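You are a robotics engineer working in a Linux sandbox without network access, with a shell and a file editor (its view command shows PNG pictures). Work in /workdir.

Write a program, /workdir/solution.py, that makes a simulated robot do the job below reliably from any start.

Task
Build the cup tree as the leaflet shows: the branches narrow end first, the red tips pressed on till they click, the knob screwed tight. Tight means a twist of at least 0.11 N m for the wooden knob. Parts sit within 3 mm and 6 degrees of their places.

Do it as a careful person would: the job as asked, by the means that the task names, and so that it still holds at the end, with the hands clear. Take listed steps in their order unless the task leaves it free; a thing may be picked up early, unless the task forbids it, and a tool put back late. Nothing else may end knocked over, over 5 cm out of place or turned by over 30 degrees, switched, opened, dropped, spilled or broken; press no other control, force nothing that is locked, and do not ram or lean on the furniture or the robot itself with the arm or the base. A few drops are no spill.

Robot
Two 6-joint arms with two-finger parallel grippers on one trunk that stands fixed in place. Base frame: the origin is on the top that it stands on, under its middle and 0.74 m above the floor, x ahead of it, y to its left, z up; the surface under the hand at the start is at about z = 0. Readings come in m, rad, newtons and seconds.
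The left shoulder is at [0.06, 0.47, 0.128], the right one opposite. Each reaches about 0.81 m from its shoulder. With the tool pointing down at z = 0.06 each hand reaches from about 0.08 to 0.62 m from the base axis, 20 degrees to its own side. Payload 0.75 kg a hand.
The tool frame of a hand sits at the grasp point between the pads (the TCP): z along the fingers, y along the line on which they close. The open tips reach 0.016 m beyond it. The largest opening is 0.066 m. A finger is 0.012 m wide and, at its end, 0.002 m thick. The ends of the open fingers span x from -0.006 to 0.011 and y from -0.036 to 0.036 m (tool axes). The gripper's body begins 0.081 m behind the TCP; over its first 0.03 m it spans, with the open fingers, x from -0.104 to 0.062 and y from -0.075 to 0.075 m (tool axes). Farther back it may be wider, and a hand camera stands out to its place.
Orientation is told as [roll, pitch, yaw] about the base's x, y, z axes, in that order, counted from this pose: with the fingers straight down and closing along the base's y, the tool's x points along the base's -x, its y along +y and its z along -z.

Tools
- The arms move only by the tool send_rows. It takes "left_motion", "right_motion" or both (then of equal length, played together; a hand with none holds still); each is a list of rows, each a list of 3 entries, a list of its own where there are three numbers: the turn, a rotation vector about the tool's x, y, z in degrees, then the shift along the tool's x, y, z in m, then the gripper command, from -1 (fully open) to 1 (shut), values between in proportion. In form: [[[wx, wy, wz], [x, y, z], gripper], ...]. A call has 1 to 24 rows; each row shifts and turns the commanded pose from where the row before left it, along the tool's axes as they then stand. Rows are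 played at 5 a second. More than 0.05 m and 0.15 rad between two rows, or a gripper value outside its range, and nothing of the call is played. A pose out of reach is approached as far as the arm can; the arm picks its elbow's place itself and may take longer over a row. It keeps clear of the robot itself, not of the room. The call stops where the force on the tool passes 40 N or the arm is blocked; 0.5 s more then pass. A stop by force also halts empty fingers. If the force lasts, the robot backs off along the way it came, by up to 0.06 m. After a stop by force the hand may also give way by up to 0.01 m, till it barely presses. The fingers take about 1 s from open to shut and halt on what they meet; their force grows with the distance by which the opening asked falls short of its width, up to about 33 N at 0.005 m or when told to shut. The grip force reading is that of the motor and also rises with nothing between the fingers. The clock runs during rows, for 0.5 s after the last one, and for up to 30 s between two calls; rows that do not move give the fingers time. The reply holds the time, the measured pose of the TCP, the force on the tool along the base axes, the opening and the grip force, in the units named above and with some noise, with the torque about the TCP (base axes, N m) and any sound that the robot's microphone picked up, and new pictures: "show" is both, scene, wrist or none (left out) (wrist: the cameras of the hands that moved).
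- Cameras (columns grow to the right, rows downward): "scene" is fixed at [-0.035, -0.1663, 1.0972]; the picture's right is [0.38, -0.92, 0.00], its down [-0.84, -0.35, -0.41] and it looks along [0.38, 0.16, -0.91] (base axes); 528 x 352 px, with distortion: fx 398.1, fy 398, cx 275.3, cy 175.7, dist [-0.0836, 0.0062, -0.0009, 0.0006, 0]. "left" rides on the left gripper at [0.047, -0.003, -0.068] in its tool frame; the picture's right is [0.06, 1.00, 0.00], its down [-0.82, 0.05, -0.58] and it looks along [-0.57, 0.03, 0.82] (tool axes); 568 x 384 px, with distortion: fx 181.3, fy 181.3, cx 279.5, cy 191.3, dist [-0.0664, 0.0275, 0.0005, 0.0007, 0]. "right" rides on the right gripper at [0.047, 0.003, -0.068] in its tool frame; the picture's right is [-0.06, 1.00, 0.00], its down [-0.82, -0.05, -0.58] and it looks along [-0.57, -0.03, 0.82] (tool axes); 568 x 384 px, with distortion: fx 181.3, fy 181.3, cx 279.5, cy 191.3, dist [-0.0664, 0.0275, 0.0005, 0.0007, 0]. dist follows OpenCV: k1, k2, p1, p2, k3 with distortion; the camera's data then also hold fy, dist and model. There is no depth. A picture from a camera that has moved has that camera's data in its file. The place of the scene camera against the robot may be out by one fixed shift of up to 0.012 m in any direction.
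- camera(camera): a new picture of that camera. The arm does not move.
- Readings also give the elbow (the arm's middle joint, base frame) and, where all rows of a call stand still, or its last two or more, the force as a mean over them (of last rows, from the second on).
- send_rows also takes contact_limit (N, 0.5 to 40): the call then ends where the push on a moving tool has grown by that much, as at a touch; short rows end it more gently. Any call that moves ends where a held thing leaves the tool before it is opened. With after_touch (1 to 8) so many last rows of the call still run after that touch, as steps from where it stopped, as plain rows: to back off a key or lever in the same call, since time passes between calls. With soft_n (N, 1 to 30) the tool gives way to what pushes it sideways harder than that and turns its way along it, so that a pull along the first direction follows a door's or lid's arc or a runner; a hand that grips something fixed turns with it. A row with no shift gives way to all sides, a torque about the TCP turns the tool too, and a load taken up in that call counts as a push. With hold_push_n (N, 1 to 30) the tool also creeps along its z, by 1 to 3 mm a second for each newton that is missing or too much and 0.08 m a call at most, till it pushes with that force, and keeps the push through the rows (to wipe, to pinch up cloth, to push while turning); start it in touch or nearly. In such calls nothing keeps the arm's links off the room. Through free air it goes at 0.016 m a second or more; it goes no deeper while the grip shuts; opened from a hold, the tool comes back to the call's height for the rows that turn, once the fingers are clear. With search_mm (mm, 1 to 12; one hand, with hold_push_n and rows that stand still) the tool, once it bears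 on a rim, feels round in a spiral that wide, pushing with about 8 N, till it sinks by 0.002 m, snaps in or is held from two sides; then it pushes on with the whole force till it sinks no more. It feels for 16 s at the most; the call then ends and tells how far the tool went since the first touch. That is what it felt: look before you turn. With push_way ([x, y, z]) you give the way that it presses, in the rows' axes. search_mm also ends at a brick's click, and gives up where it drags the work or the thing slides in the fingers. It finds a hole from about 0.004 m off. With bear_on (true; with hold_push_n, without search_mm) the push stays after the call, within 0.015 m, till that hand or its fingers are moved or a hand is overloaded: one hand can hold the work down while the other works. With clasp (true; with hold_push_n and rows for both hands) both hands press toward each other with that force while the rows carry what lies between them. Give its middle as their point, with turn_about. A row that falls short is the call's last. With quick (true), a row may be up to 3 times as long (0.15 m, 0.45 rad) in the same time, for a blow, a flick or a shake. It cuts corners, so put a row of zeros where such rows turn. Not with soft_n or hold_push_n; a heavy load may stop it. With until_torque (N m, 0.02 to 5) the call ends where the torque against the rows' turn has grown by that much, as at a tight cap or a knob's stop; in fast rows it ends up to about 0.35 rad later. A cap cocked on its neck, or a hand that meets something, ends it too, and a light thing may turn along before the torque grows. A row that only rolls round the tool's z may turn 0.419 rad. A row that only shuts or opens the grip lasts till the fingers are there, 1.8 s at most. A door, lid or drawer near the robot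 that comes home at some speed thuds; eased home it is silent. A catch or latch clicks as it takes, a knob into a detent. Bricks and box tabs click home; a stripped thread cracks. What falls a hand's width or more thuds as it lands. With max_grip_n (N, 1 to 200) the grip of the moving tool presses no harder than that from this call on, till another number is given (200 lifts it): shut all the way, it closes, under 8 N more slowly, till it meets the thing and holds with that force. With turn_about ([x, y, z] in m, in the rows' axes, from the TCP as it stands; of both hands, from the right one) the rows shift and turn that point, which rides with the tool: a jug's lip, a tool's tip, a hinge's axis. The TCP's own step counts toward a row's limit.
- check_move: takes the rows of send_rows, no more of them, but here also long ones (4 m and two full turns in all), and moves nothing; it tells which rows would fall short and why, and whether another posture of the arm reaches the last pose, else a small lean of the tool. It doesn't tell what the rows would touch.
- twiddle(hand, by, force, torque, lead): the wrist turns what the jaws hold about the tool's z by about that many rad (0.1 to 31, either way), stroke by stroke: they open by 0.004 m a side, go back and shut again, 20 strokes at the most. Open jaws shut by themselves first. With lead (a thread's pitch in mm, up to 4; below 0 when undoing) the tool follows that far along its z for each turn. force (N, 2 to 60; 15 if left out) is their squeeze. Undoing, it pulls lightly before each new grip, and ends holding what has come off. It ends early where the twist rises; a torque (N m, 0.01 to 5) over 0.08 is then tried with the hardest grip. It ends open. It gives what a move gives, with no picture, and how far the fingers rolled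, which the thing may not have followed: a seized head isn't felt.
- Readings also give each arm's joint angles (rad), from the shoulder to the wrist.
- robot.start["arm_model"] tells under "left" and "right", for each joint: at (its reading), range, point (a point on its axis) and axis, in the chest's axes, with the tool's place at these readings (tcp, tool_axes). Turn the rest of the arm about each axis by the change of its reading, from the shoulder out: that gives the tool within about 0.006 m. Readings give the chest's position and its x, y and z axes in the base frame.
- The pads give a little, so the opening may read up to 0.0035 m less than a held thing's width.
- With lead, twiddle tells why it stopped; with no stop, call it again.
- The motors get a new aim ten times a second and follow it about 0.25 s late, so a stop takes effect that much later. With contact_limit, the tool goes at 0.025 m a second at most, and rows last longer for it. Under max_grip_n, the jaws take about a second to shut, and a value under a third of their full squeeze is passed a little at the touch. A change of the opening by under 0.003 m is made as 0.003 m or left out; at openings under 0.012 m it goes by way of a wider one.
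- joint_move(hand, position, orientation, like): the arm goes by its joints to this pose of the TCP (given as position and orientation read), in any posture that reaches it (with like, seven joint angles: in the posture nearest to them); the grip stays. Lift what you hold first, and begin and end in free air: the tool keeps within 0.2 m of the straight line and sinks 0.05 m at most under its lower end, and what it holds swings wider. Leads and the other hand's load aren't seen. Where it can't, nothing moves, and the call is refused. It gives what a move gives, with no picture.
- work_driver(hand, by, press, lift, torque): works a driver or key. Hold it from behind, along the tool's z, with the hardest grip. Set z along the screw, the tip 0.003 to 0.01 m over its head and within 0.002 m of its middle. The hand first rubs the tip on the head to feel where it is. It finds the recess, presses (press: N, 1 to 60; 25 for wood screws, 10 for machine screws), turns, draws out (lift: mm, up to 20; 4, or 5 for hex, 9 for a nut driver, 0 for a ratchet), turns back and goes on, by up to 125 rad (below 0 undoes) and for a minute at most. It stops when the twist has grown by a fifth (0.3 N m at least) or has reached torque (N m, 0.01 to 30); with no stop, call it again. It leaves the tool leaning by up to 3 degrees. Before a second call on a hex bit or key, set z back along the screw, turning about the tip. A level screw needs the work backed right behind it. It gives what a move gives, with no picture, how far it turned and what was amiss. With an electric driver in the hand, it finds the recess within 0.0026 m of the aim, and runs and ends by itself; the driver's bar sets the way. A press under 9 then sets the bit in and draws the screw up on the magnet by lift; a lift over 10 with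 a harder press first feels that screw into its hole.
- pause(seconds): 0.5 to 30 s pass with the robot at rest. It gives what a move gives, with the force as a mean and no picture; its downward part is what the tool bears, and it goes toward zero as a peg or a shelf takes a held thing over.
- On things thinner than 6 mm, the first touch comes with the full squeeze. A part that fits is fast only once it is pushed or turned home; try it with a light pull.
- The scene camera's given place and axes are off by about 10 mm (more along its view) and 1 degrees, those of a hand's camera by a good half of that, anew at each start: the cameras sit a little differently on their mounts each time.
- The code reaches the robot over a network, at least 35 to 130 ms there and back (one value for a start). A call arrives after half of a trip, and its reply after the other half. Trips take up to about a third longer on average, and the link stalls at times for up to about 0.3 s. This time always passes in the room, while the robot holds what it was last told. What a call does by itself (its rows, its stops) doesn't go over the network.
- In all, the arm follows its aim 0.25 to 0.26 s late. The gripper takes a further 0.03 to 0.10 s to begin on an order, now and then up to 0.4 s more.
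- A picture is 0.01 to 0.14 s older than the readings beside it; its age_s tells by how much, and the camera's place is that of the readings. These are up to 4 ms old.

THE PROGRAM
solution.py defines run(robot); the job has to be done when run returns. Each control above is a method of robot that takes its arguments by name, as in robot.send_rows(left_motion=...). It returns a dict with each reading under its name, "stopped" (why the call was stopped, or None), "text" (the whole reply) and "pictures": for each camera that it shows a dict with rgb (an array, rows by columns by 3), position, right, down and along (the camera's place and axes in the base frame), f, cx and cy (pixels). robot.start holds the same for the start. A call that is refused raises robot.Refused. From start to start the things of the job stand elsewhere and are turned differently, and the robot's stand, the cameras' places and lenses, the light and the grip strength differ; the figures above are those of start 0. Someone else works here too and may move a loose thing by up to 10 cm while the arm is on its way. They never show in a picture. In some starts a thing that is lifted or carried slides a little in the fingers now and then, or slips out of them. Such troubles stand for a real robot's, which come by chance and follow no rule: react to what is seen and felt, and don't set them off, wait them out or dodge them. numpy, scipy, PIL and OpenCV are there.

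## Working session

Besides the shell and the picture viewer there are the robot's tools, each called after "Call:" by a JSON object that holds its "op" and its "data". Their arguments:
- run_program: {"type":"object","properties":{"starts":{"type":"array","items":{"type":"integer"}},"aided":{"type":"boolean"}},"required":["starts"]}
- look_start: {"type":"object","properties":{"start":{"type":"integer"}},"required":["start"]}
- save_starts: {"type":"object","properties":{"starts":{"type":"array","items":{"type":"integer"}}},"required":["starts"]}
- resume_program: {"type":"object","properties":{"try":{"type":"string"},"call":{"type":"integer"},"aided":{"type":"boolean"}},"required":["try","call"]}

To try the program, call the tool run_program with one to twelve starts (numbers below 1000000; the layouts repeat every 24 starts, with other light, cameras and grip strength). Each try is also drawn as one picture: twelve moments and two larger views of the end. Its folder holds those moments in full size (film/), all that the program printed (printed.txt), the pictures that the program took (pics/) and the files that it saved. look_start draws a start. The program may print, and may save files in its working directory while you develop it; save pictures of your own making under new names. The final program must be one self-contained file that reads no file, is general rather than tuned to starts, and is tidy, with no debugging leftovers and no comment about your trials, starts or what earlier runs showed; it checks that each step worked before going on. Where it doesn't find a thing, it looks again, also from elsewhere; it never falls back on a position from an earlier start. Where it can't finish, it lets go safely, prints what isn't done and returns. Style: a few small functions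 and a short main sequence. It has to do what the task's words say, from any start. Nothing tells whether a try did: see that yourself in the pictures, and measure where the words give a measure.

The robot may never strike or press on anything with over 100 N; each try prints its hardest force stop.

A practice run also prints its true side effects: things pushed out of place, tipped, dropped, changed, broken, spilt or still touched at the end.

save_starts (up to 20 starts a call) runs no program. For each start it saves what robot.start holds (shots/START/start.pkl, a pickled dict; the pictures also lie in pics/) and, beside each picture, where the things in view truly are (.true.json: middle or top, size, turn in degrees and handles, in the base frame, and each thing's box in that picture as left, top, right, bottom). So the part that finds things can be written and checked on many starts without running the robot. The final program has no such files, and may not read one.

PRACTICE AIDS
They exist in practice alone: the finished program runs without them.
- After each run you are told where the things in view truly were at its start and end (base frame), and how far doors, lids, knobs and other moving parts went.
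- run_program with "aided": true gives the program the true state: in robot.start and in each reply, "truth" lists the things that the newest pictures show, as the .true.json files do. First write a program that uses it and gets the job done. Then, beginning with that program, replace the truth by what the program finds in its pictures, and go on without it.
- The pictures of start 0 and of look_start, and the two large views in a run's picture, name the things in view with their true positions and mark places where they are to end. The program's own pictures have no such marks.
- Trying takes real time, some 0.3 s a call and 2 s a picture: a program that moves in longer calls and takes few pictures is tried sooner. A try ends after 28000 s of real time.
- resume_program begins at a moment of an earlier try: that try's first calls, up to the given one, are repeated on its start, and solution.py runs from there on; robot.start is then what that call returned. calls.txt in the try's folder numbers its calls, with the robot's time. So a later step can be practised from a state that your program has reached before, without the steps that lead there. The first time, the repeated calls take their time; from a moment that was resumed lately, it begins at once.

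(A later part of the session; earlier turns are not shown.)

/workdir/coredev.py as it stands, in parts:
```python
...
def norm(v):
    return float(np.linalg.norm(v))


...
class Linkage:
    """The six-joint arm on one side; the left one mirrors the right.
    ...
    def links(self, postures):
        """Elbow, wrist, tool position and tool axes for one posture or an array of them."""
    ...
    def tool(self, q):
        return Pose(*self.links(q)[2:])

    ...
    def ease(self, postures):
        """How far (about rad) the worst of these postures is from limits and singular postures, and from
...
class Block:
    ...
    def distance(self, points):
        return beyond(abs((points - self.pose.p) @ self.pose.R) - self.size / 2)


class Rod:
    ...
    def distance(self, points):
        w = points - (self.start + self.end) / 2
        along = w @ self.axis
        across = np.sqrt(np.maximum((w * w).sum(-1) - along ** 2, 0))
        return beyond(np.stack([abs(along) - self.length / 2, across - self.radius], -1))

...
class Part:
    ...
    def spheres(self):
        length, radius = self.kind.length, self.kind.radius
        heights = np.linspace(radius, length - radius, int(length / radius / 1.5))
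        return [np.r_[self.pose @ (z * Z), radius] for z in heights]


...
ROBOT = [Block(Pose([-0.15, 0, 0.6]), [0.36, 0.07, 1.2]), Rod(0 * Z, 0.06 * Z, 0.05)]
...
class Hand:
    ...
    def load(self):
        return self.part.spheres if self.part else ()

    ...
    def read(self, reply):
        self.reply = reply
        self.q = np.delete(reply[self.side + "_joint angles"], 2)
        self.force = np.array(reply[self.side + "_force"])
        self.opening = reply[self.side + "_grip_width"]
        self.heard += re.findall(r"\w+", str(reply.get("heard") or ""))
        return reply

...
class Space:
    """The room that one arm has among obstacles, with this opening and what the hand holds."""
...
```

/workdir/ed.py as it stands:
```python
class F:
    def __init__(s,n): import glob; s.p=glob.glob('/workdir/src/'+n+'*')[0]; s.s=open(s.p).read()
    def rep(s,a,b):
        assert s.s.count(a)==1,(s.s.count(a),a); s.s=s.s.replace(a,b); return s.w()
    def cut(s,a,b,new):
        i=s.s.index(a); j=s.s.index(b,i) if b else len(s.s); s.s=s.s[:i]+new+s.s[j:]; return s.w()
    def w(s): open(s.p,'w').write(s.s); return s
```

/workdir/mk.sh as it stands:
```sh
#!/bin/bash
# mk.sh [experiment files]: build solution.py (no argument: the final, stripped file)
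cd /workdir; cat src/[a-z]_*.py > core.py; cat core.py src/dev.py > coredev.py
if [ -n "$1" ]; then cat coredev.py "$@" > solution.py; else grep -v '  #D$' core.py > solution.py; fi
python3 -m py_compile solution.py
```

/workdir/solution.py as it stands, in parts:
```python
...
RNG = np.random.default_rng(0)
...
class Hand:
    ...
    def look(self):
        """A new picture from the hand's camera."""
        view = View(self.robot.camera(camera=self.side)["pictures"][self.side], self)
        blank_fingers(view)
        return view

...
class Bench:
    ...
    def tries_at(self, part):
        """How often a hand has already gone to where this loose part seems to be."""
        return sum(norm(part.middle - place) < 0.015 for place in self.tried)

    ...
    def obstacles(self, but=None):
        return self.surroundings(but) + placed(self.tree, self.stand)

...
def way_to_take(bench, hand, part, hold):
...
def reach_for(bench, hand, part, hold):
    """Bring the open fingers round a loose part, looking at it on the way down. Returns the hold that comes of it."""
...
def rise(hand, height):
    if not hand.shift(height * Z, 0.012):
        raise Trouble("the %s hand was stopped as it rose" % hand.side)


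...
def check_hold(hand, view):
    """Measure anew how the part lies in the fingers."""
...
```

Call:
{"op": "run_program", "data": {"starts": [246,224,232,249,251,253]}}

```text
start 246: the program ran to its end; ended at 2404 s after 1358 calls; force stops 1, the hardest at 40 N; side effects: none; picture: runs/058_start246/film.png
truly, at the start (base frame, m): cup tree stand middle [0.289, 0.037, 0.106], turned -94.0 degrees; steel branch middle [0.267, 0.289, 0.051], turned -91.0 degrees; steel branch middle [0.313, 0.289, 0.051], turned -91.0 degrees; steel branch middle [0.359, 0.288, 0.051], turned -91.0 degrees; steel branch middle [0.405, 0.287, 0.051], turned -91.0 degrees; red tip cap middle [0.347, 0.182, 0.01], turned 136.0 degrees; red tip cap middle [0.299, -0.104, 0.01], turned -26.0 degrees; red tip cap middle [0.398, 0.184, 0.01], turned -77.0 degrees; red tip cap middle [0.428, 0.08, 0.01], turned -123.0 degrees; wooden knob middle [0.476, -0.025, 0.018], turned 41.0 degrees; wooden branch holder middle [0.336, 0.288, 0.012], turned -1.0 degrees; leaflet middle [0.624, 0.248, 0.133], turned -86.0 degrees; long bright tube middle [0.291, -0.28, 0.022], turned -90.0 degrees; long bright tube middle [0.26, -0.28, 0.022], turned -90.0 degrees; long bright tube middle [0.322, -0.28, 0.022], turned -90.0 degrees; long bright tube middle [0.229, -0.28, 0.022], turned -90.0 degrees
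truly, at the end (base frame, m): cup tree stand middle [0.286, 0.054, 0.106], turned -35.0 degrees; steel branch middle [0.257, 0.013, 0.171], turned 178.0 degrees; steel branch middle [0.314, 0.095, 0.171], turned -46.0 degrees; steel branch middle [0.326, 0.025, 0.116], turned -93.0 degrees; steel branch middle [0.245, 0.082, 0.116], turned 73.0 degrees; red tip cap middle [0.01, 0.287, 0.01], turned 3.0 degrees; red tip cap middle [0.219, 0.1, 0.145], turned -64.0 degrees; red tip cap middle [0.352, 0.007, 0.145], turned -49.0 degrees; red tip cap middle [0.239, -0.012, 0.2], turned -90.0 degrees; wooden knob middle [0.476, -0.025, 0.018], turned 41.0 degrees; white rack base middle [0.325, -0.55, 0.02], turned -90.0 degrees; wooden branch holder middle [0.328, 0.295, 0.012], turned -2.0 degrees; long bright tube middle [0.291, -0.28, 0.022], turned -90.0 degrees; long bright tube middle [0.322, -0.28, 0.022], turned -90.0 degrees; long bright tube middle [0.26, -0.28, 0.022], turned -90.0 degrees; long bright tube middle [0.229, -0.28, 0.022], turned -90.0 degrees
Trouble: the branch slipped out of the fingers
Trouble: the red tip is not where it was
Trouble: the red tip slipped out of the fingers
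Trouble: the left hand was stopped
Trouble: the left hand was stopped
Trouble: the left hand was stopped
Trouble: the left hand was stopped
Trouble: the left arm was stopped on its way
Trouble: the left hand was stopped
Trouble: the left hand was stopped
Trouble: the left hand was stopped
Trouble: the left hand was stopped
Trouble: the left hand was stopped
Trouble: the left arm was stopped on its way
Trouble: the left hand was stopped
Trouble: the left hand was stopped
Not done: 1 of the red tips not pressed on, the knob not tight

start 224: the program ran to its end; ended at 1749 s after 931 calls; force stops 0; side effects: none; picture: runs/058_start224/film.png
truly, at the start (base frame, m): cup tree stand middle [0.217, 0.146, 0.106], turned 65.0 degrees; steel branch middle [0.169, 0.311, 0.051], turned -82.0 degrees; steel branch middle [0.214, 0.317, 0.051], turned -82.0 degrees; steel branch middle [0.26, 0.324, 0.051], turned -82.0 degrees; steel branch middle [0.305, 0.33, 0.051], turned -82.0 degrees; red tip cap middle [0.382, -0.12, 0.01], turned 6.0 degrees; red tip cap middle [0.354, -0.024, 0.01], turned -163.0 degrees; red tip cap middle [0.492, 0.144, 0.01], turned 111.0 degrees; red tip cap middle [0.377, 0.049, 0.01], turned -28.0 degrees; wooden knob middle [0.35, 0.12, 0.018], turned 83.0 degrees; white rack base middle [0.325, -0.55, 0.02], turned -90.0 degrees; wooden branch holder middle [0.237, 0.32, 0.012], turned 8.0 degrees; long bright tube middle [0.291, -0.28, 0.022], turned -90.0 degrees; long bright tube middle [0.322, -0.28, 0.022], turned -90.0 degrees; long bright tube middle [0.26, -0.28, 0.022], turned -90.0 degrees; long bright tube middle [0.229, -0.28, 0.022], turned -90.0 degrees
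truly, at the end (base frame, m): cup tree stand middle [0.222, 0.154, 0.106], turned -40.0 degrees; steel branch middle [0.189, 0.117, 0.171], turned 139.0 degrees; steel branch middle [0.254, 0.192, 0.171], turned -29.0 degrees; steel branch middle [0.26, 0.122, 0.116], turned -96.0 degrees; steel branch middle [0.183, 0.187, 0.116], turned 85.0 degrees; red tip cap middle [0.275, 0.216, 0.2], turned 177.0 degrees; red tip cap middle [0.283, 0.102, 0.145], turned -150.0 degrees; red tip cap middle [0.16, 0.207, 0.145], turned 127.0 degrees; red tip cap middle [0.169, 0.093, 0.2], turned -72.0 degrees; wooden knob middle [0.222, 0.154, 0.218], turned -121.0 degrees; white rack base middle [0.325, -0.55, 0.02], turned -90.0 degrees; wooden branch holder middle [0.236, 0.326, 0.012], turned 7.0 degrees; long bright tube middle [0.291, -0.28, 0.022], turned -90.0 degrees; long bright tube middle [0.322, -0.28, 0.022], turned -90.0 degrees; long bright tube middle [0.26, -0.28, 0.022], turned -90.0 degrees; long bright tube middle [0.229, -0.28, 0.022], turned -90.0 degrees
Trouble: the branch slipped out of the fingers
Trouble: the red tip slipped out of the fingers
Trouble: the knob slipped out of the fingers
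The cup tree is built.

start 232: the program ran to its end; ended at 1738 s after 953 calls; force stops 0; side effects: none; picture: runs/058_start232/film.png
truly, at the start (base frame, m): cup tree stand middle [0.222, 0.275, 0.106], turned -81.0 degrees; steel branch middle [0.261, 0.417, 0.051], turned -98.0 degrees; steel branch middle [0.306, 0.41, 0.051], turned -98.0 degrees; steel branch middle [0.352, 0.404, 0.051], turned -98.0 degrees; steel branch middle [0.397, 0.398, 0.051], turned -98.0 degrees; red tip cap middle [0.265, 0.076, 0.01], turned 37.0 degrees; red tip cap middle [0.268, 0.119, 0.01], turned 23.0 degrees; red tip cap middle [0.343, 0.185, 0.01], turned -40.0 degrees; red tip cap middle [0.461, 0.035, 0.01], turned -40.0 degrees; wooden knob middle [0.393, 0.153, 0.018], turned -85.0 degrees; wooden branch holder middle [0.329, 0.407, 0.012], turned -8.0 degrees; white rack base middle [0.325, -0.45, 0.02], turned -90.0 degrees; leaflet middle [0.602, 0.379, 0.133], turned -98.0 degrees; leaflet middle [0.629, -0.45, 0.133], turned -90.0 degrees; black side rail middle [0.38, -0.71, 0.017], turned 0.0 degrees; wooden tube cradle middle [0.26, -0.72, 0.011], turned -90.0 degrees
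truly, at the end (base frame, m): cup tree stand middle [0.215, 0.286, 0.106], turned -2.0 degrees; steel branch middle [0.217, 0.336, 0.171], turned 63.0 degrees; steel branch middle [0.214, 0.237, 0.171], turned -168.0 degrees; steel branch middle [0.166, 0.288, 0.116], turned 88.0 degrees; steel branch middle [0.265, 0.285, 0.116], turned -92.0 degrees; red tip cap middle [0.212, 0.205, 0.2], turned 6.0 degrees; red tip cap middle [0.134, 0.289, 0.145], turned -93.0 degrees; red tip cap middle [0.217, 0.367, 0.2], turned -50.0 degrees; red tip cap middle [0.297, 0.284, 0.145], turned 15.0 degrees; wooden knob middle [0.215, 0.286, 0.218], turned 18.0 degrees; white rack base middle [0.325, -0.45, 0.02], turned -90.0 degrees; wooden branch holder middle [0.324, 0.407, 0.012], turned -7.0 degrees; leaflet middle [0.602, 0.379, 0.133], turned -98.0 degrees; leaflet middle [0.629, -0.45, 0.133], turned -90.0 degrees; black side rail middle [0.38, -0.71, 0.017], turned 0.0 degrees; wooden tube cradle middle [0.26, -0.72, 0.011], turned -90.0 degrees
Trouble: the branch slipped out of the fingers
Trouble: the red tip slipped out of the fingers
Trouble: the knob slipped out of the fingers
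The cup tree is built.

start 249: the program ran to its end; ended at 1706 s after 941 calls; force stops 0; side effects: none; picture: runs/058_start249/film.png
truly, at the start (base frame, m): cup tree stand middle [0.274, 0.156, 0.106], turned 0.0 degrees; steel branch middle [0.251, 0.281, 0.051], turned -79.0 degrees; steel branch middle [0.296, 0.289, 0.051], turned -79.0 degrees; steel branch middle [0.341, 0.298, 0.051], turned -79.0 degrees; steel branch middle [0.386, 0.306, 0.051], turned -79.0 degrees; red tip cap middle [0.392, -0.1, 0.01], turned 16.0 degrees; red tip cap middle [0.458, 0.087, 0.01], turned -26.0 degrees; red tip cap middle [0.13, -0.094, 0.01], turned 69.0 degrees; red tip cap middle [0.406, 0.082, 0.01], turned 105.0 degrees; wooden knob middle [0.357, 0.019, 0.018], turned 114.0 degrees; wooden branch holder middle [0.318, 0.293, 0.012], turned 11.0 degrees; white rack base middle [0.325, -0.55, 0.02], turned -90.0 degrees; long bright tube middle [0.291, -0.28, 0.022], turned -90.0 degrees; long bright tube middle [0.322, -0.28, 0.022], turned -90.0 degrees; long bright tube middle [0.26, -0.28, 0.022], turned -90.0 degrees; long bright tube middle [0.229, -0.28, 0.022], turned -90.0 degrees
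truly, at the end (base frame, m): cup tree stand middle [0.259, 0.164, 0.106], turned -31.0 degrees; steel branch middle [0.302, 0.139, 0.116], turned -82.0 degrees; steel branch middle [0.284, 0.207, 0.171], turned 4.0 degrees; steel branch middle [0.234, 0.121, 0.171], turned -149.0 degrees; steel branch middle [0.216, 0.19, 0.116], turned 94.0 degrees; red tip cap middle [0.3, 0.234, 0.2], turned -80.0 degrees; red tip cap middle [0.329, 0.124, 0.145], turned -20.0 degrees; red tip cap middle [0.218, 0.094, 0.2], turned 30.0 degrees; red tip cap middle [0.189, 0.206, 0.145], turned 47.0 degrees; wooden knob middle [0.259, 0.164, 0.218], turned -124.0 degrees; white rack base middle [0.325, -0.55, 0.02], turned -90.0 degrees; long bright tube middle [0.291, -0.28, 0.022], turned -90.0 degrees; long bright tube middle [0.322, -0.28, 0.022], turned -90.0 degrees; wooden branch holder middle [0.312, 0.295, 0.012], turned 10.0 degrees; long bright tube middle [0.26, -0.28, 0.022], turned -90.0 degrees; long bright tube middle [0.229, -0.28, 0.022], turned -90.0 degrees
Trouble: the branch slipped out of the fingers
Trouble: the red tip slipped out of the fingers
Trouble: no clear way for the arm
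Trouble: the knob slipped out of the fingers
The cup tree is built.

start 251: the program ran to its end; ended at 1993 s after 1089 calls; force stops 0; side effects: none; picture: runs/058_start251/film.png
truly, at the start (base frame, m): cup tree stand middle [0.187, 0.118, 0.106], turned -23.0 degrees; steel branch middle [0.247, 0.31, 0.051], turned -81.0 degrees; steel branch middle [0.292, 0.317, 0.051], turned -81.0 degrees; steel branch middle [0.337, 0.325, 0.051], turned -81.0 degrees; steel branch middle [0.383, 0.332, 0.051], turned -81.0 degrees; red tip cap middle [0.244, -0.131, 0.01], turned -156.0 degrees; red tip cap middle [0.244, -0.058, 0.01], turned -86.0 degrees; red tip cap middle [0.353, 0.192, 0.01], turned 43.0 degrees; red tip cap middle [0.254, -0.011, 0.01], turned 172.0 degrees; wooden knob middle [0.447, -0.192, 0.018], turned -68.0 degrees; white rack base middle [0.325, -0.55, 0.02], turned -90.0 degrees; long bright tube middle [0.291, -0.28, 0.022], turned -90.0 degrees; long bright tube middle [0.322, -0.28, 0.022], turned -90.0 degrees; long bright tube middle [0.26, -0.28, 0.022], turned -90.0 degrees; long bright tube middle [0.229, -0.28, 0.022], turned -90.0 degrees; black side rail middle [0.38, -0.29, 0.017], turned 0.0 degrees
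truly, at the end (base frame, m): cup tree stand middle [0.258, 0.19, 0.106], turned -38.0 degrees; steel branch middle [0.218, 0.22, 0.116], turned 88.0 degrees; steel branch middle [0.289, 0.229, 0.171], turned -5.0 degrees; steel branch middle [0.227, 0.15, 0.171], turned 175.0 degrees; steel branch middle [0.297, 0.159, 0.116], turned -128.0 degrees; red tip cap middle [0.194, 0.239, 0.145], turned 42.0 degrees; red tip cap middle [0.308, 0.253, 0.2], turned 2.0 degrees; red tip cap middle [0.322, 0.14, 0.145], turned 57.0 degrees; red tip cap middle [0.208, 0.126, 0.2], turned -1.0 degrees; wooden knob middle [0.258, 0.19, 0.218], turned 59.0 degrees; white rack base middle [0.325, -0.55, 0.02], turned -90.0 degrees; wooden branch holder middle [0.305, 0.325, 0.012], turned 8.0 degrees; long bright tube middle [0.291, -0.28, 0.022], turned -90.0 degrees; long bright tube middle [0.322, -0.28, 0.022], turned -90.0 degrees; long bright tube middle [0.26, -0.28, 0.022], turned -90.0 degrees; long bright tube middle [0.229, -0.28, 0.022], turned -90.0 degrees
Trouble: the branch slipped out of the fingers
Trouble: the red tip slipped out of the fingers
Trouble: the red tip is not where it was
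Trouble: the knob slipped out of the fingers
The cup tree is built.

start 253: the program ran to its end; ended at 1666 s after 962 calls; force stops 0; side effects: none; picture: runs/058_start253/film.png
truly, at the start (base frame, m): cup tree stand middle [0.222, -0.022, 0.106], turned 159.0 degrees; steel branch middle [0.139, 0.199, 0.051], turned -96.0 degrees; steel branch middle [0.185, 0.195, 0.051], turned -96.0 degrees; steel branch middle [0.23, 0.191, 0.051], turned -96.0 degrees; steel branch middle [0.276, 0.186, 0.051], turned -96.0 degrees; red tip cap middle [0.224, 0.098, 0.01], turned 6.0 degrees; red tip cap middle [0.398, -0.147, 0.01], turned -80.0 degrees; red tip cap middle [0.449, 0.007, 0.01], turned 152.0 degrees; red tip cap middle [0.381, 0.046, 0.01], turned 90.0 degrees; wooden knob middle [0.396, 0.144, 0.018], turned -72.0 degrees; wooden branch holder middle [0.208, 0.193, 0.012], turned -6.0 degrees; leaflet middle [0.561, 0.249, 0.133], turned -90.0 degrees; long bright tube middle [0.272, -0.28, 0.022], turned -90.0 degrees; long bright tube middle [0.241, -0.28, 0.022], turned -90.0 degrees; long bright tube middle [0.21, -0.28, 0.022], turned -90.0 degrees; black side rail middle [0.33, -0.29, 0.017], turned 0.0 degrees
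truly, at the end (base frame, m): cup tree stand middle [0.172, 0.027, 0.106], turned 35.0 degrees; steel branch middle [0.201, -0.014, 0.171], turned -80.0 degrees; steel branch middle [0.212, 0.055, 0.116], turned -2.0 degrees; steel branch middle [0.142, 0.067, 0.171], turned 97.0 degrees; steel branch middle [0.131, -0.002, 0.116], turned 108.0 degrees; red tip cap middle [0.124, 0.092, 0.2], turned -37.0 degrees; red tip cap middle [0.238, 0.073, 0.145], turned 23.0 degrees; red tip cap middle [0.219, -0.039, 0.2], turned 131.0 degrees; red tip cap middle [0.105, -0.02, 0.145], turned -14.0 degrees; wooden knob middle [0.172, 0.027, 0.218], turned 23.0 degrees; white rack base middle [0.275, -0.55, 0.02], turned -90.0 degrees; long bright tube middle [0.272, -0.28, 0.022], turned -90.0 degrees; black side rail middle [0.33, -0.29, 0.017], turned 0.0 degrees; long bright tube middle [0.241, -0.28, 0.022], turned -90.0 degrees; teal locking strip middle [0.382, -0.315, 0.007], turned 0.0 degrees; leaflet middle [0.579, -0.55, 0.133], turned -90.0 degrees
Trouble: the branch slipped out of the fingers
Trouble: the red tip slipped out of the fingers
The cup tree is built.
```

```bash
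cd /workdir && grep -v "feed\|colour\|spot\|crept\|peck\| hold \| slot\|branches\|tree\|locate" runs/058_start246/dbg.txt | sed -n '/DROPPED red/,$p' | cut -c1-330 | head -50
```

```text
[528] DROPPED red tip [202. 130. 169.]
[530] Trouble: the red tip slipped out of the fingers
[558] found [('red', 0.019, 0.289), ('red', 0.313, -0.099), ('kno', 0.488, -0.016)] [[0.54, 0.25]]
[558] handy {0: 2.31, 3: 2.31}
[568] inspect red tip 4 [106.  70.  38.  27.  34.  19.  35.  44.  28.  16.  39.  29.  14.  34.]
[568] rests [ 19.7 286.9   9.5] -177.1 0.0
[572] see red tip 0.84 66 [-0.6  0.5 -1.3]
[574] see red tip 0.82 66 [ 0.1 -0.9 -1.1]
[575]    NOTE send_rows ["left hand out of reach, approached as far as the arm can: row 2 (row 2: the arm would meet the robot's body; short by 0.007 m and 0.0 rad)"]
[576] Trouble: the left hand was stopped
[605] found [('red', 0.313, -0.1), ('red', 0.019, 0.288), ('kno', 0.489, -0.017)] [[0.54, 0.25], [0.56, -0.56]]
[613] found [('red', 0.019, 0.288), ('red', 0.313, -0.099), ('kno', 0.489, -0.017)] [[0.54, 0.25]]
[613] handy {0: 2.31, 3: 2.31}
[613] bring right 20.0
[632] calibrated 9 [  0.  -9.  -1.  39. -22.  18.] [283.2  60.9  -0. ] 145.8
[632] helper -1.6 [  60.  -464.6  128. ]
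[636] see red tip 0.82 66 [-2.4  1.8 -0.6]
[638] see red tip 0.81 66 [0.9 0.5 0.5]
[644] reached [-1.   0.3  1. ] spin 60.0 2.63
[645] grip 0.0167
[648] put [120. -40.   0.] [0. 0. 1.] [-0.11  0.31 -0.95]
[678] inspect red tip 4 [98. 71. 35. 25. 24. 16. 29. 31. 42. 12. 19. 27. 27. 34.]
[678] rests [121.2 -47.3   9.5] -132.5 0.0
[683] see red tip 0.85 66 [ 0.6 -0.7 -0.8]
[685] see red tip 0.85 66 [-0.6  0.5 -0.8]
[691] reached [0.1 0.4 0.4] spin 350.0 2.31
[692] grip 0.0167
[697] stand 0.68 231 [-0.3  0.8  0.4] [-0.2 -0.1 -2.2]
[697] branch 0 0.77 75 foot [ 0.2 -0.4 -1.4] end [ 0.1 -5.1 88.5]
[700] stand 0.68 249 [ 0.1 -0.1  0.3] [-0.4 -0.2  0.5]
[700] branch 0 0.74 126 foot [ 0.2 -0.6 -2.2] end [-0.6 -5.2 87.7]
[720] stand 0.68 260 [-1.  -0.5  0.1] [-0.4 -0.1  1. ]
[720] tip 0 0.8 66 [ 0.1 -4.5 -1. ]
[722] stand 0.69 258 [ 0.3  0.7 -0. ] [-0.3 -0.1  1.5]
[722] tip 0 0.8 58 [ 0.1 -2.5 -0.4]
[729]   press 10 [-0.7 -2.3  0.9] [ 6.5 -0.4 12.5] []
[730]   press 15 [-1.2 -2.7  1. ] [ 4.8  1.6 18.7] []
[731]   press 20 [-0.9 -2.5  1. ] [ 8.2  2.2 22.5] []
[732]   press 25 [-1.6 -2.   0.9] [12.7  0.6 29.9] []
[733]   press 30 [-1.  -2.5  1. ] [14.6  3.2 34.2] []
[734]    NOTE send_rows ['heard: snap', 'stopped in row 1 (left hand): the force on the tool passed its limit at 40 N (the readings are from after the stop); the commanded pose is now the measured one']
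[735] CLICK 0 35
[736] stand 0.7 257 [ 0.2 -0.1  0. ] [-0.4 -0.1 -0.7]
[736] tip 0 0.82 66 [-0.  -3.5 -2.1]
[736] handy {3: 2.31}
[744] inspect red tip 4 [108.  77.  65.  40.  43.  37.   7.  38.  56.  23.  39.  45.  13.  32.]
[744] rests [ 19.8 287.2   9.5] 174.5 0.0
[748] see red tip 0.83 66 [-1.7 -0.6 -1.2]
[750] see red tip 0.82 66 [ 0.9 -0.1 -1. ]
[751]    NOTE send_rows ["left hand out of reach, approached as far as the arm can: row 2 (row 2: the arm would meet the robot's body; short by 0.007 m and 0.0 rad)"]
```

```bash
cd /workdir && grep -h "robot's body\|meet the" runs/*/dbg.txt | sed 's/^\[[0-9]*\]//' | sed 's/row [0-9]*/row/g; s/short by.*//' | sort | uniq -c | sort -rn | head; grep -l "robot's body" runs/*/dbg.txt | tr '\n' ' '; python3 - <<'E'
import pickle,numpy as np
exec(open('coredev.py').read().split('LOG=open')[0])
M=pickle.load(open('runs/058_start246/moves.pkl','rb'))
L=Linkage('left')
for m in M:
    if not m[5] and m[0]=='left':
        t=L.tool(m[3]); sp=Space(L,ROBOT,0.036)
        e,w,p,R=L.links(np.atleast_2d(m[3]))
        print(round(m[1]),np.round(m[3],2),np.round(t.p,3),'z',np.round(t.z,2),'x',np.round(t.R[:,0],2),'wrist',np.round(w[0],3),'gap',[round(float((r.distance(t@sp.spheres[:,:3])-sp.spheres[:,3]).min()),3) for r in ROBOT[-2:]])
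E
sed -n '/^class Linkage/,$p' src/a_geom.py
```

```text
     39     NOTE send_rows ["left hand out of reach, approached as far as the arm can: row (row: the arm would meet the robot's body; 
      7     NOTE send_rows ["right hand out of reach, approached as far as the arm can: row (row: the arm would meet the robot's body; 
runs/043_start8/dbg.txt runs/048_start149/dbg.txt runs/049_start15/dbg.txt runs/050_start10/dbg.txt runs/050_start15/dbg.txt runs/050_start22/dbg.txt runs/051_start159/dbg.txt runs/051_start183/dbg.txt runs/058_start246/dbg.txt 954 [ 2.16 -0.32  2.7  -0.44  0.83  1.83] [0.02  0.297 0.026] z [ 0.27 -0.16 -0.95] x [-0.76  0.57 -0.32] wrist [-0.034  0.329  0.215] gap [0.038, 0.024]
1226 [ 1.33 -0.13  2.01 -0.35  0.92 -2.32] [0.204 0.119 0.161] z [ 0.35 -0.27 -0.9 ] x [ 0.7  -0.56  0.44] wrist [0.134 0.173 0.34 ] gap [0.224, 0.186]
1250 [ 2.15 -0.36  2.73 -0.46  0.79  1.7 ] [0.021 0.296 0.026] z [ 0.24 -0.2  -0.95] x [-0.68  0.67 -0.32] wrist [-0.027  0.336  0.215] gap [0.038, 0.016]
1252 [ 2.15 -0.36  2.73 -0.46  0.8   1.7 ] [0.022 0.297 0.026] z [ 0.25 -0.2  -0.95] x [-0.68  0.67 -0.31] wrist [-0.027  0.336  0.215] gap [0.038, 0.015]
1358 [ 2.16 -0.34  2.71 -0.44  0.83  1.81] [0.021 0.298 0.026] z [ 0.27 -0.17 -0.95] x [-0.74  0.59 -0.32] wrist [-0.032  0.332  0.215] gap [0.037, 0.021]
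1360 [ 2.16 -0.35  2.71 -0.43  0.85  1.8 ] [0.023 0.302 0.028] z [ 0.27 -0.16 -0.95] x [-0.74  0.59 -0.31] wrist [-0.032  0.333  0.217] gap [0.034, 0.018]
1465 [ 2.15 -0.34  2.71 -0.44  0.82  1.8 ] [0.02  0.297 0.026] z [ 0.26 -0.18 -0.95] x [-0.74  0.59 -0.31] wrist [-0.031  0.332  0.216] gap [0.038, 0.021]
1561 [ 2.64 -0.34  2.61 -0.54  1.25  2.15] [-0.006  0.324  0.072] z [ 0.48 -0.29 -0.83] x [-0.58  0.6  -0.55] wrist [-0.102  0.382  0.237] gap [0.046, 0.023]
1672 [ 2.16 -0.34  2.72 -0.46  0.81  1.77] [0.021 0.297 0.025] z [ 0.26 -0.18 -0.95] x [-0.71  0.63 -0.32] wrist [-0.031  0.334  0.214] gap [0.038, 0.019]
1674 [ 2.16 -0.35  2.72 -0.44  0.84  1.76] [0.022 0.301 0.027] z [ 0.27 -0.17 -0.95] x [-0.71  0.63 -0.31] wrist [-0.031  0.335  0.217] gap [0.035, 0.016]
1784 [ 2.15 -0.35  2.72 -0.45  0.8   1.73] [0.02  0.297 0.026] z [ 0.25 -0.19 -0.95] x [-0.7   0.64 -0.31] wrist [-0.029  0.335  0.216] gap [0.038, 0.017]
1786 [ 2.15 -0.36  2.72 -0.44  0.82  1.73] [0.022 0.3   0.027] z [ 0.25 -0.18 -0.95] x [-0.7   0.64 -0.31] wrist [-0.029  0.336  0.217] gap [0.035, 0.015]
1893 [ 2.16 -0.34  2.71 -0.45  0.82  1.78] [0.021 0.297 0.026] z [ 0.26 -0.18 -0.95] x [-0.73  0.61 -0.32] wrist [-0.031  0.333  0.215] gap [0.038, 0.02]
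1894 [ 2.16 -0.36  2.71 -0.43  0.85  1.77] [0.022 0.302 0.029] z [ 0.27 -0.17 -0.95] x [-0.73  0.61 -0.31] wrist [-0.031  0.335  0.219] gap [0.035, 0.017]
2001 [ 2.16 -0.33  2.71 -0.45  0.82  1.79] [0.02  0.297 0.025] z [ 0.26 -0.18 -0.95] x [-0.73  0.6  -0.31] wrist [-0.032  0.332  0.215] gap [0.038, 0.021]
2107 [ 2.15 -0.34  2.71 -0.45  0.81  1.76] [0.021 0.296 0.026] z [ 0.26 -0.18 -0.95] x [-0.72  0.62 -0.31] wrist [-0.031  0.332  0.215] gap [0.039, 0.02]
2190 [ 2.55 -0.3   2.62 -0.6   1.25  2.2 ] [0.015 0.311 0.07 ] z [ 0.55 -0.27 -0.79] x [-0.6   0.53 -0.6 ] wrist [-0.095  0.365  0.227] gap [0.049, 0.025]
2291 [ 2.16 -0.34  2.71 -0.44  0.81  1.77] [0.02  0.297 0.025] z [ 0.26 -0.18 -0.95] x [-0.72  0.62 -0.31] wrist [-0.031  0.333  0.215] gap [0.038, 0.02]
2294 [ 2.17 -0.36  2.71 -0.43  0.85  1.76] [0.021 0.302 0.028] z [ 0.26 -0.17 -0.95] x [-0.72  0.62 -0.31] wrist [-0.032  0.335  0.218] gap [0.035, 0.017]
2394 [ 2.15 -0.36  2.73 -0.45  0.79  1.68] [0.021 0.296 0.026] z [ 0.24 -0.2  -0.95] x [-0.67  0.68 -0.31] wrist [-0.027  0.336  0.216] gap [0.039, 0.016]
2395 [ 2.16 -0.38  2.73 -0.44  0.82  1.68] [0.022 0.301 0.029] z [ 0.25 -0.19 -0.95] x [-0.67  0.68 -0.31] wrist [-0.028  0.338  0.219] gap [0.036, 0.012]
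2396 [ 2.16 -0.38  2.73 -0.44  0.83  1.68] [0.022 0.301 0.029] z [ 0.25 -0.19 -0.95] x [-0.67  0.68 -0.31] wrist [-0.028  0.338  0.219] gap [0.036, 0.012]
class Linkage:
    """The six-joint arm on one side; the left one mirrors the right.
    `offsets` (of the joints) and `bias` (of the tool) tell how it differs from its readings."""

    def __init__(self, side):
        self.mirror = -1 if side == "left" else 1
        self.shoulder = np.array([0.06, -0.47 * self.mirror, 0.128])
        self.offsets, self.bias = np.zeros(6), Pose()

    def links(self, postures):
        """Elbow, wrist, tool position and tool axes for one posture or an array of them."""
        q = (postures + self.offsets).T
        waist = about(2, self.mirror * q[0])
        elbow = self.shoulder + UPPER_ARM * (waist @ about(1, q[1] + UPPER_BEND))[..., 2]
        fore = waist @ about(1, q[1] + q[2] - np.pi / 2)
        wrist = elbow + FOREARM * fore[..., 0]
        R = fore @ about(0, self.mirror * q[3]) @ about(1, q[4]) @ about(0, self.mirror * q[5]) @ FLANGE
        return elbow, wrist, wrist + R @ (WRIST_TO_TCP * Z + self.bias.p), R @ self.bias.R

    def tool(self, q):
        return Pose(*self.links(q)[2:])

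    def joints(self, pose):
        """Joint readings for a tool pose, or None beyond the arm's length."""
        pose = pose @ self.bias.inv
        w = pose.p - WRIST_TO_TCP * pose.z - self.shoulder
        out, span = np.hypot(w[0], w[1]), norm(w)
        if not 0.05 < span < UPPER_ARM + FOREARM - 1e-4:
            return None
        waist = np.arctan2(w[1], w[0])
        up = np.arctan2(out, w[2]) - np.arccos((UPPER_ARM ** 2 + span ** 2 - FOREARM ** 2) / (2 * UPPER_ARM * span))
        fore = np.arctan2(UPPER_ARM * np.cos(up) - w[2], out - UPPER_ARM * np.sin(up))
        M = (about(2, waist) @ about(1, fore)).T @ pose.R @ FLANGE.T
        q = [self.mirror * waist, up - UPPER_BEND, fore + np.pi / 2 - up + UPPER_BEND,
             self.mirror * np.arctan2(M[1, 0], -M[2, 0]), np.arccos(np.clip(M[0, 0], -1, 1)),
             self.mirror * np.arctan2(M[0, 1], M[0, 2])]
        return q - self.offsets

    def torques(self, q, point, force):
        """The joint torques that put this force on a point that rides with the tool."""
        return np.array([(self.tool(q + 1e-5 * e) @ point - self.tool(q) @ point) @ force for e in np.eye(6)]) / 1e-5

    def ease(self, postures):
        """How far (about rad) the worst of these postures is from limits and singular postures, and from
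        where the robot stops its tool to keep clear of itself."""
        if postures is None:
            return -1.0
        q = np.atleast_2d(postures)
        _, wrist, tool, _ = self.links(q)
        spans = [wrist - self.shoulder, tool - self.shoulder, tool]
        wrist_out, tool_out, from_pole = np.linalg.norm(spans * (X + Y), axis=2)
        margins = [q - JOINT_LOW, JOINT_HIGH - q, q[:, 2] - 0.3, q[:, 4] - 0.25, 2.5 - abs(q[:, 3]),
                   5 * (wrist_out - 0.1), 10 * (tool_out - 0.152), 20 * (from_pole - 0.075),
                   10 * (0.604 - np.linalg.norm(wrist - self.shoulder, axis=1))]
        return min(margin.min() for margin in margins)

    def through(self, poses):
        """Postures for a run of poses, or None if one is out of reach or the wrist would flip."""
        postures = [self.joints(pose) for pose in poses]
        if any(q is None for q in postures) or abs(np.diff(postures, axis=0)).max(initial=0) > 1:
            return None
        return np.array(postures)
```

```bash
cd /workdir && python3 - <<'E'
import pickle,numpy as np,re
exec(open('coredev.py').read().split('LOG=open')[0])
for d in "043_start8 048_start149 049_start15 050_start10 050_start15 050_start22 051_start159 051_start183 058_start246".split():
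    try: M=pickle.load(open(f'runs/{d}/moves.pkl','rb'))
    except Exception as e: print(d,e); continue
    seen=set()
    for m in M:
        if not m[5]:
            L=Linkage(m[0]); t=L.tool(m[3]); e,w,p,R=L.links(np.atleast_2d(m[3]))
            out=norm((t.p-L.shoulder)[:2]); key=tuple(np.round(t.p*50))
            if out>0.23 and norm(t.p[:2])>0.12 or key in seen: continue
            seen.add(key); sp=Space(L,ROBOT,0.036); c=t@sp.spheres[:,:3]
            ax=np.linalg.norm((c-L.shoulder)[:,:2],axis=1)-sp.spheres[:,3]; k=np.argmin(ax)
            print(d,m[0][0],np.round(m[3],2),np.round(t.p,3),'out %.3f wout %.3f'%(out,norm((w[0]-L.shoulder)[:2])),'axis gap %.3f at z %.3f'%(ax[k],c[k,2]),'ease %.2f'%L.ease(m[3]))
E
```

```text
043_start8 l [-0.32 -0.18  2.71  0.91  0.92  0.85] [0.258 0.404 0.033] out 0.209 wout 0.178 axis gap 0.095 at z 0.093 ease 0.39
049_start15 r [1.38 0.21 2.02 0.81 0.55 1.84] [ 0.071 -0.016  0.063] out 0.454 wout 0.357 axis gap 0.280 at z 0.145 ease -0.05
049_start15 r [1.34 0.29 1.91 0.76 0.71 1.71] [ 0.076 -0.01   0.058] out 0.460 wout 0.385 axis gap 0.310 at z 0.146 ease 0.03
050_start10 l [ 1.4  -0.42  2.5   0.07  1.39 -2.12] [0.068 0.339 0.092] out 0.132 wout 0.194 axis gap 0.075 at z 0.210 ease -0.20
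050_start10 l [ 1.48 -0.45  2.49  0.01  1.4   1.31] [0.071 0.337 0.097] out 0.133 wout 0.191 axis gap 0.079 at z 0.213 ease -0.19
050_start10 l [ 0.54 -0.27  2.55  0.49  1.4  -2.36] [0.114 0.33  0.084] out 0.150 wout 0.206 axis gap 0.085 at z 0.192 ease -0.02
050_start10 l [ 2.07 -0.2   2.45 -0.38  1.47  2.63] [0.062 0.32  0.088] out 0.150 wout 0.232 axis gap 0.101 at z 0.192 ease -0.02
050_start10 l [ 1.04 -0.39  2.52  0.14  1.26  0.94] [0.11  0.332 0.076] out 0.147 wout 0.195 axis gap 0.080 at z 0.191 ease -0.05
050_start10 l [ 1.35 -0.46  2.55  0.02  1.25 -0.86] [0.086 0.332 0.078] out 0.141 wout 0.181 axis gap 0.071 at z 0.192 ease -0.11
050_start10 l [ 1.35 -0.28  2.43  0.16  1.44 -1.69] [0.06  0.326 0.091] out 0.144 wout 0.227 axis gap 0.109 at z 0.205 ease -0.08
050_start15 r [1.36 0.21 2.08 1.03 0.48 1.63] [ 0.076 -0.015  0.058] out 0.455 wout 0.347 axis gap 0.274 at z 0.129 ease 0.04
050_start15 r [ 1.25  0.3   2.08  1.42  0.73 -2.09] [ 0.076 -0.01   0.058] out 0.460 wout 0.353 axis gap 0.301 at z 0.180 ease 0.03
050_start22 l [ 1.7   0.21  2.27 -0.06  1.77 -1.28] [0.054 0.344 0.083] out 0.126 wout 0.305 axis gap 0.102 at z 0.095 ease -0.26
051_start159 r [ 1.25  0.3   2.04  1.29  0.74 -1.99] [ 0.075 -0.01   0.058] out 0.460 wout 0.361 axis gap 0.309 at z 0.188 ease 0.01
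051_start183 r [ 1.26  0.3   2.03  1.26  0.75 -1.96] [ 0.073 -0.011  0.059] out 0.459 wout 0.363 axis gap 0.311 at z 0.190 ease -0.02
058_start246 l [ 2.16 -0.32  2.7  -0.44  0.83  1.83] [0.02  0.297 0.026] out 0.178 wout 0.169 axis gap 0.084 at z 0.114 ease 0.26
058_start246 l [ 2.64 -0.34  2.61 -0.54  1.25  2.15] [-0.006  0.324  0.072] out 0.161 wout 0.185 axis gap 0.083 at z 0.164 ease 0.09
058_start246 l [ 2.55 -0.3   2.62 -0.6   1.25  2.2 ] [0.015 0.311 0.07 ] out 0.166 wout 0.187 axis gap 0.085 at z 0.157 ease 0.14
```

```bash
cd /workdir && python3 - <<'E'
from ed import F
F('h_').rep('''def way_to_take(bench, hand, part, hold):
    space = Space(hand.arm, bench.obstacles(but=part), part.kind.width + 0.019)
''','''def way_to_take(bench, hand, part, hold):
    """The best way to take a loose part with this hold. After failed tries the choice varies."""
    space, whim = Space(hand.arm, bench.obstacles(but=part), part.kind.width + 0.019), 0.2 * bench.tries_at(part)
''').rep('''- 0.1 * abs(q[5]) - 0.2 * abs(q[3])''','''- 0.1 * abs(q[5]) - 0.2 * abs(q[3]) - whim * RNG.random()''').rep('''def reach_for(bench, hand, part, hold):
    """Bring the open fingers round a loose part, looking at it on the way down. Returns the hold that comes of it."""
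    kind, way = part.kind, way_to_take(bench, hand, part, hold)
    if way is None:
''','''def reach_for(bench, hand, part, hold):
    """Bring the open fingers round a loose part, looking at it on the way down. Returns the hold that comes of it."""
    kind, way = part.kind, way_to_take(bench, hand, part, hold)
    bench.tried.append(part.middle)
    if way is None:
''').rep('''    bench.tried.append(part.middle)
    hold = reach_for(''','''    hold = reach_for(''').rep('''    rise(hand, 0.04)
    check_hold(hand, hand.look())
''','''    rise(hand, 0.04)
    check_hold(hand, hand.look())
    bench.tried.pop()
''').rep('''elif merits[part] < 0.6:''','''elif merits[part] < 0.6 or bench.tries_at(part) > 2:''').rep('0.2 * bench.tries_at(part)','0.6 * bench.tries_at(part)')
F('g_').rep('How often a hand has already gone to where this loose part seems to be.','How often a hand has gone in vain to where this loose part seems to be.')
E
grep -n "tried\|tries_at" src/*.py; ./mk.sh; awk 'length>120' solution.py; grep -c "dbg\|#D" solution.py; wc -l solution.py; python3 -m pyflakes solution.py 2>&1 | head
```

```text
src/g_bench.py:19:        self.leaflets, self.loose, self.tried = [], [], []
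src/g_bench.py:29:    def tries_at(self, part):
src/g_bench.py:31:        return sum(norm(part.middle - place) < 0.015 for place in self.tried)
src/g_bench.py:36:        parts += [part for part in self.loose if not self.tries_at(part)]
src/g_bench.py:204:    known = [part.pose.p for part in bench.loose if part.standing and not part.doubtful and not bench.tries_at(part)]
src/h_pick.py:42:    space, whim = Space(hand.arm, bench.obstacles(but=part), part.kind.width + 0.019), 0.6 * bench.tries_at(part)
src/h_pick.py:91:        bench.tried.append(part.middle)
src/h_pick.py:101:    bench.tried.append(part.middle)
src/h_pick.py:140:    bench.tried.pop()
src/h_pick.py:290:        bench.tried.append(part.middle)
src/h_pick.py:314:        part = max(parts, key=lambda part: merits[part] - 3 * bench.tries_at(part))
src/h_pick.py:317:        elif merits[part] < 0.6 or bench.tries_at(part) > 2:
src/i_build.py:199:    After each meeting with a rim, it is tried at the spot that is then the likeliest."""
0
2037 solution.py
python3.13: No module named pyflakes
```

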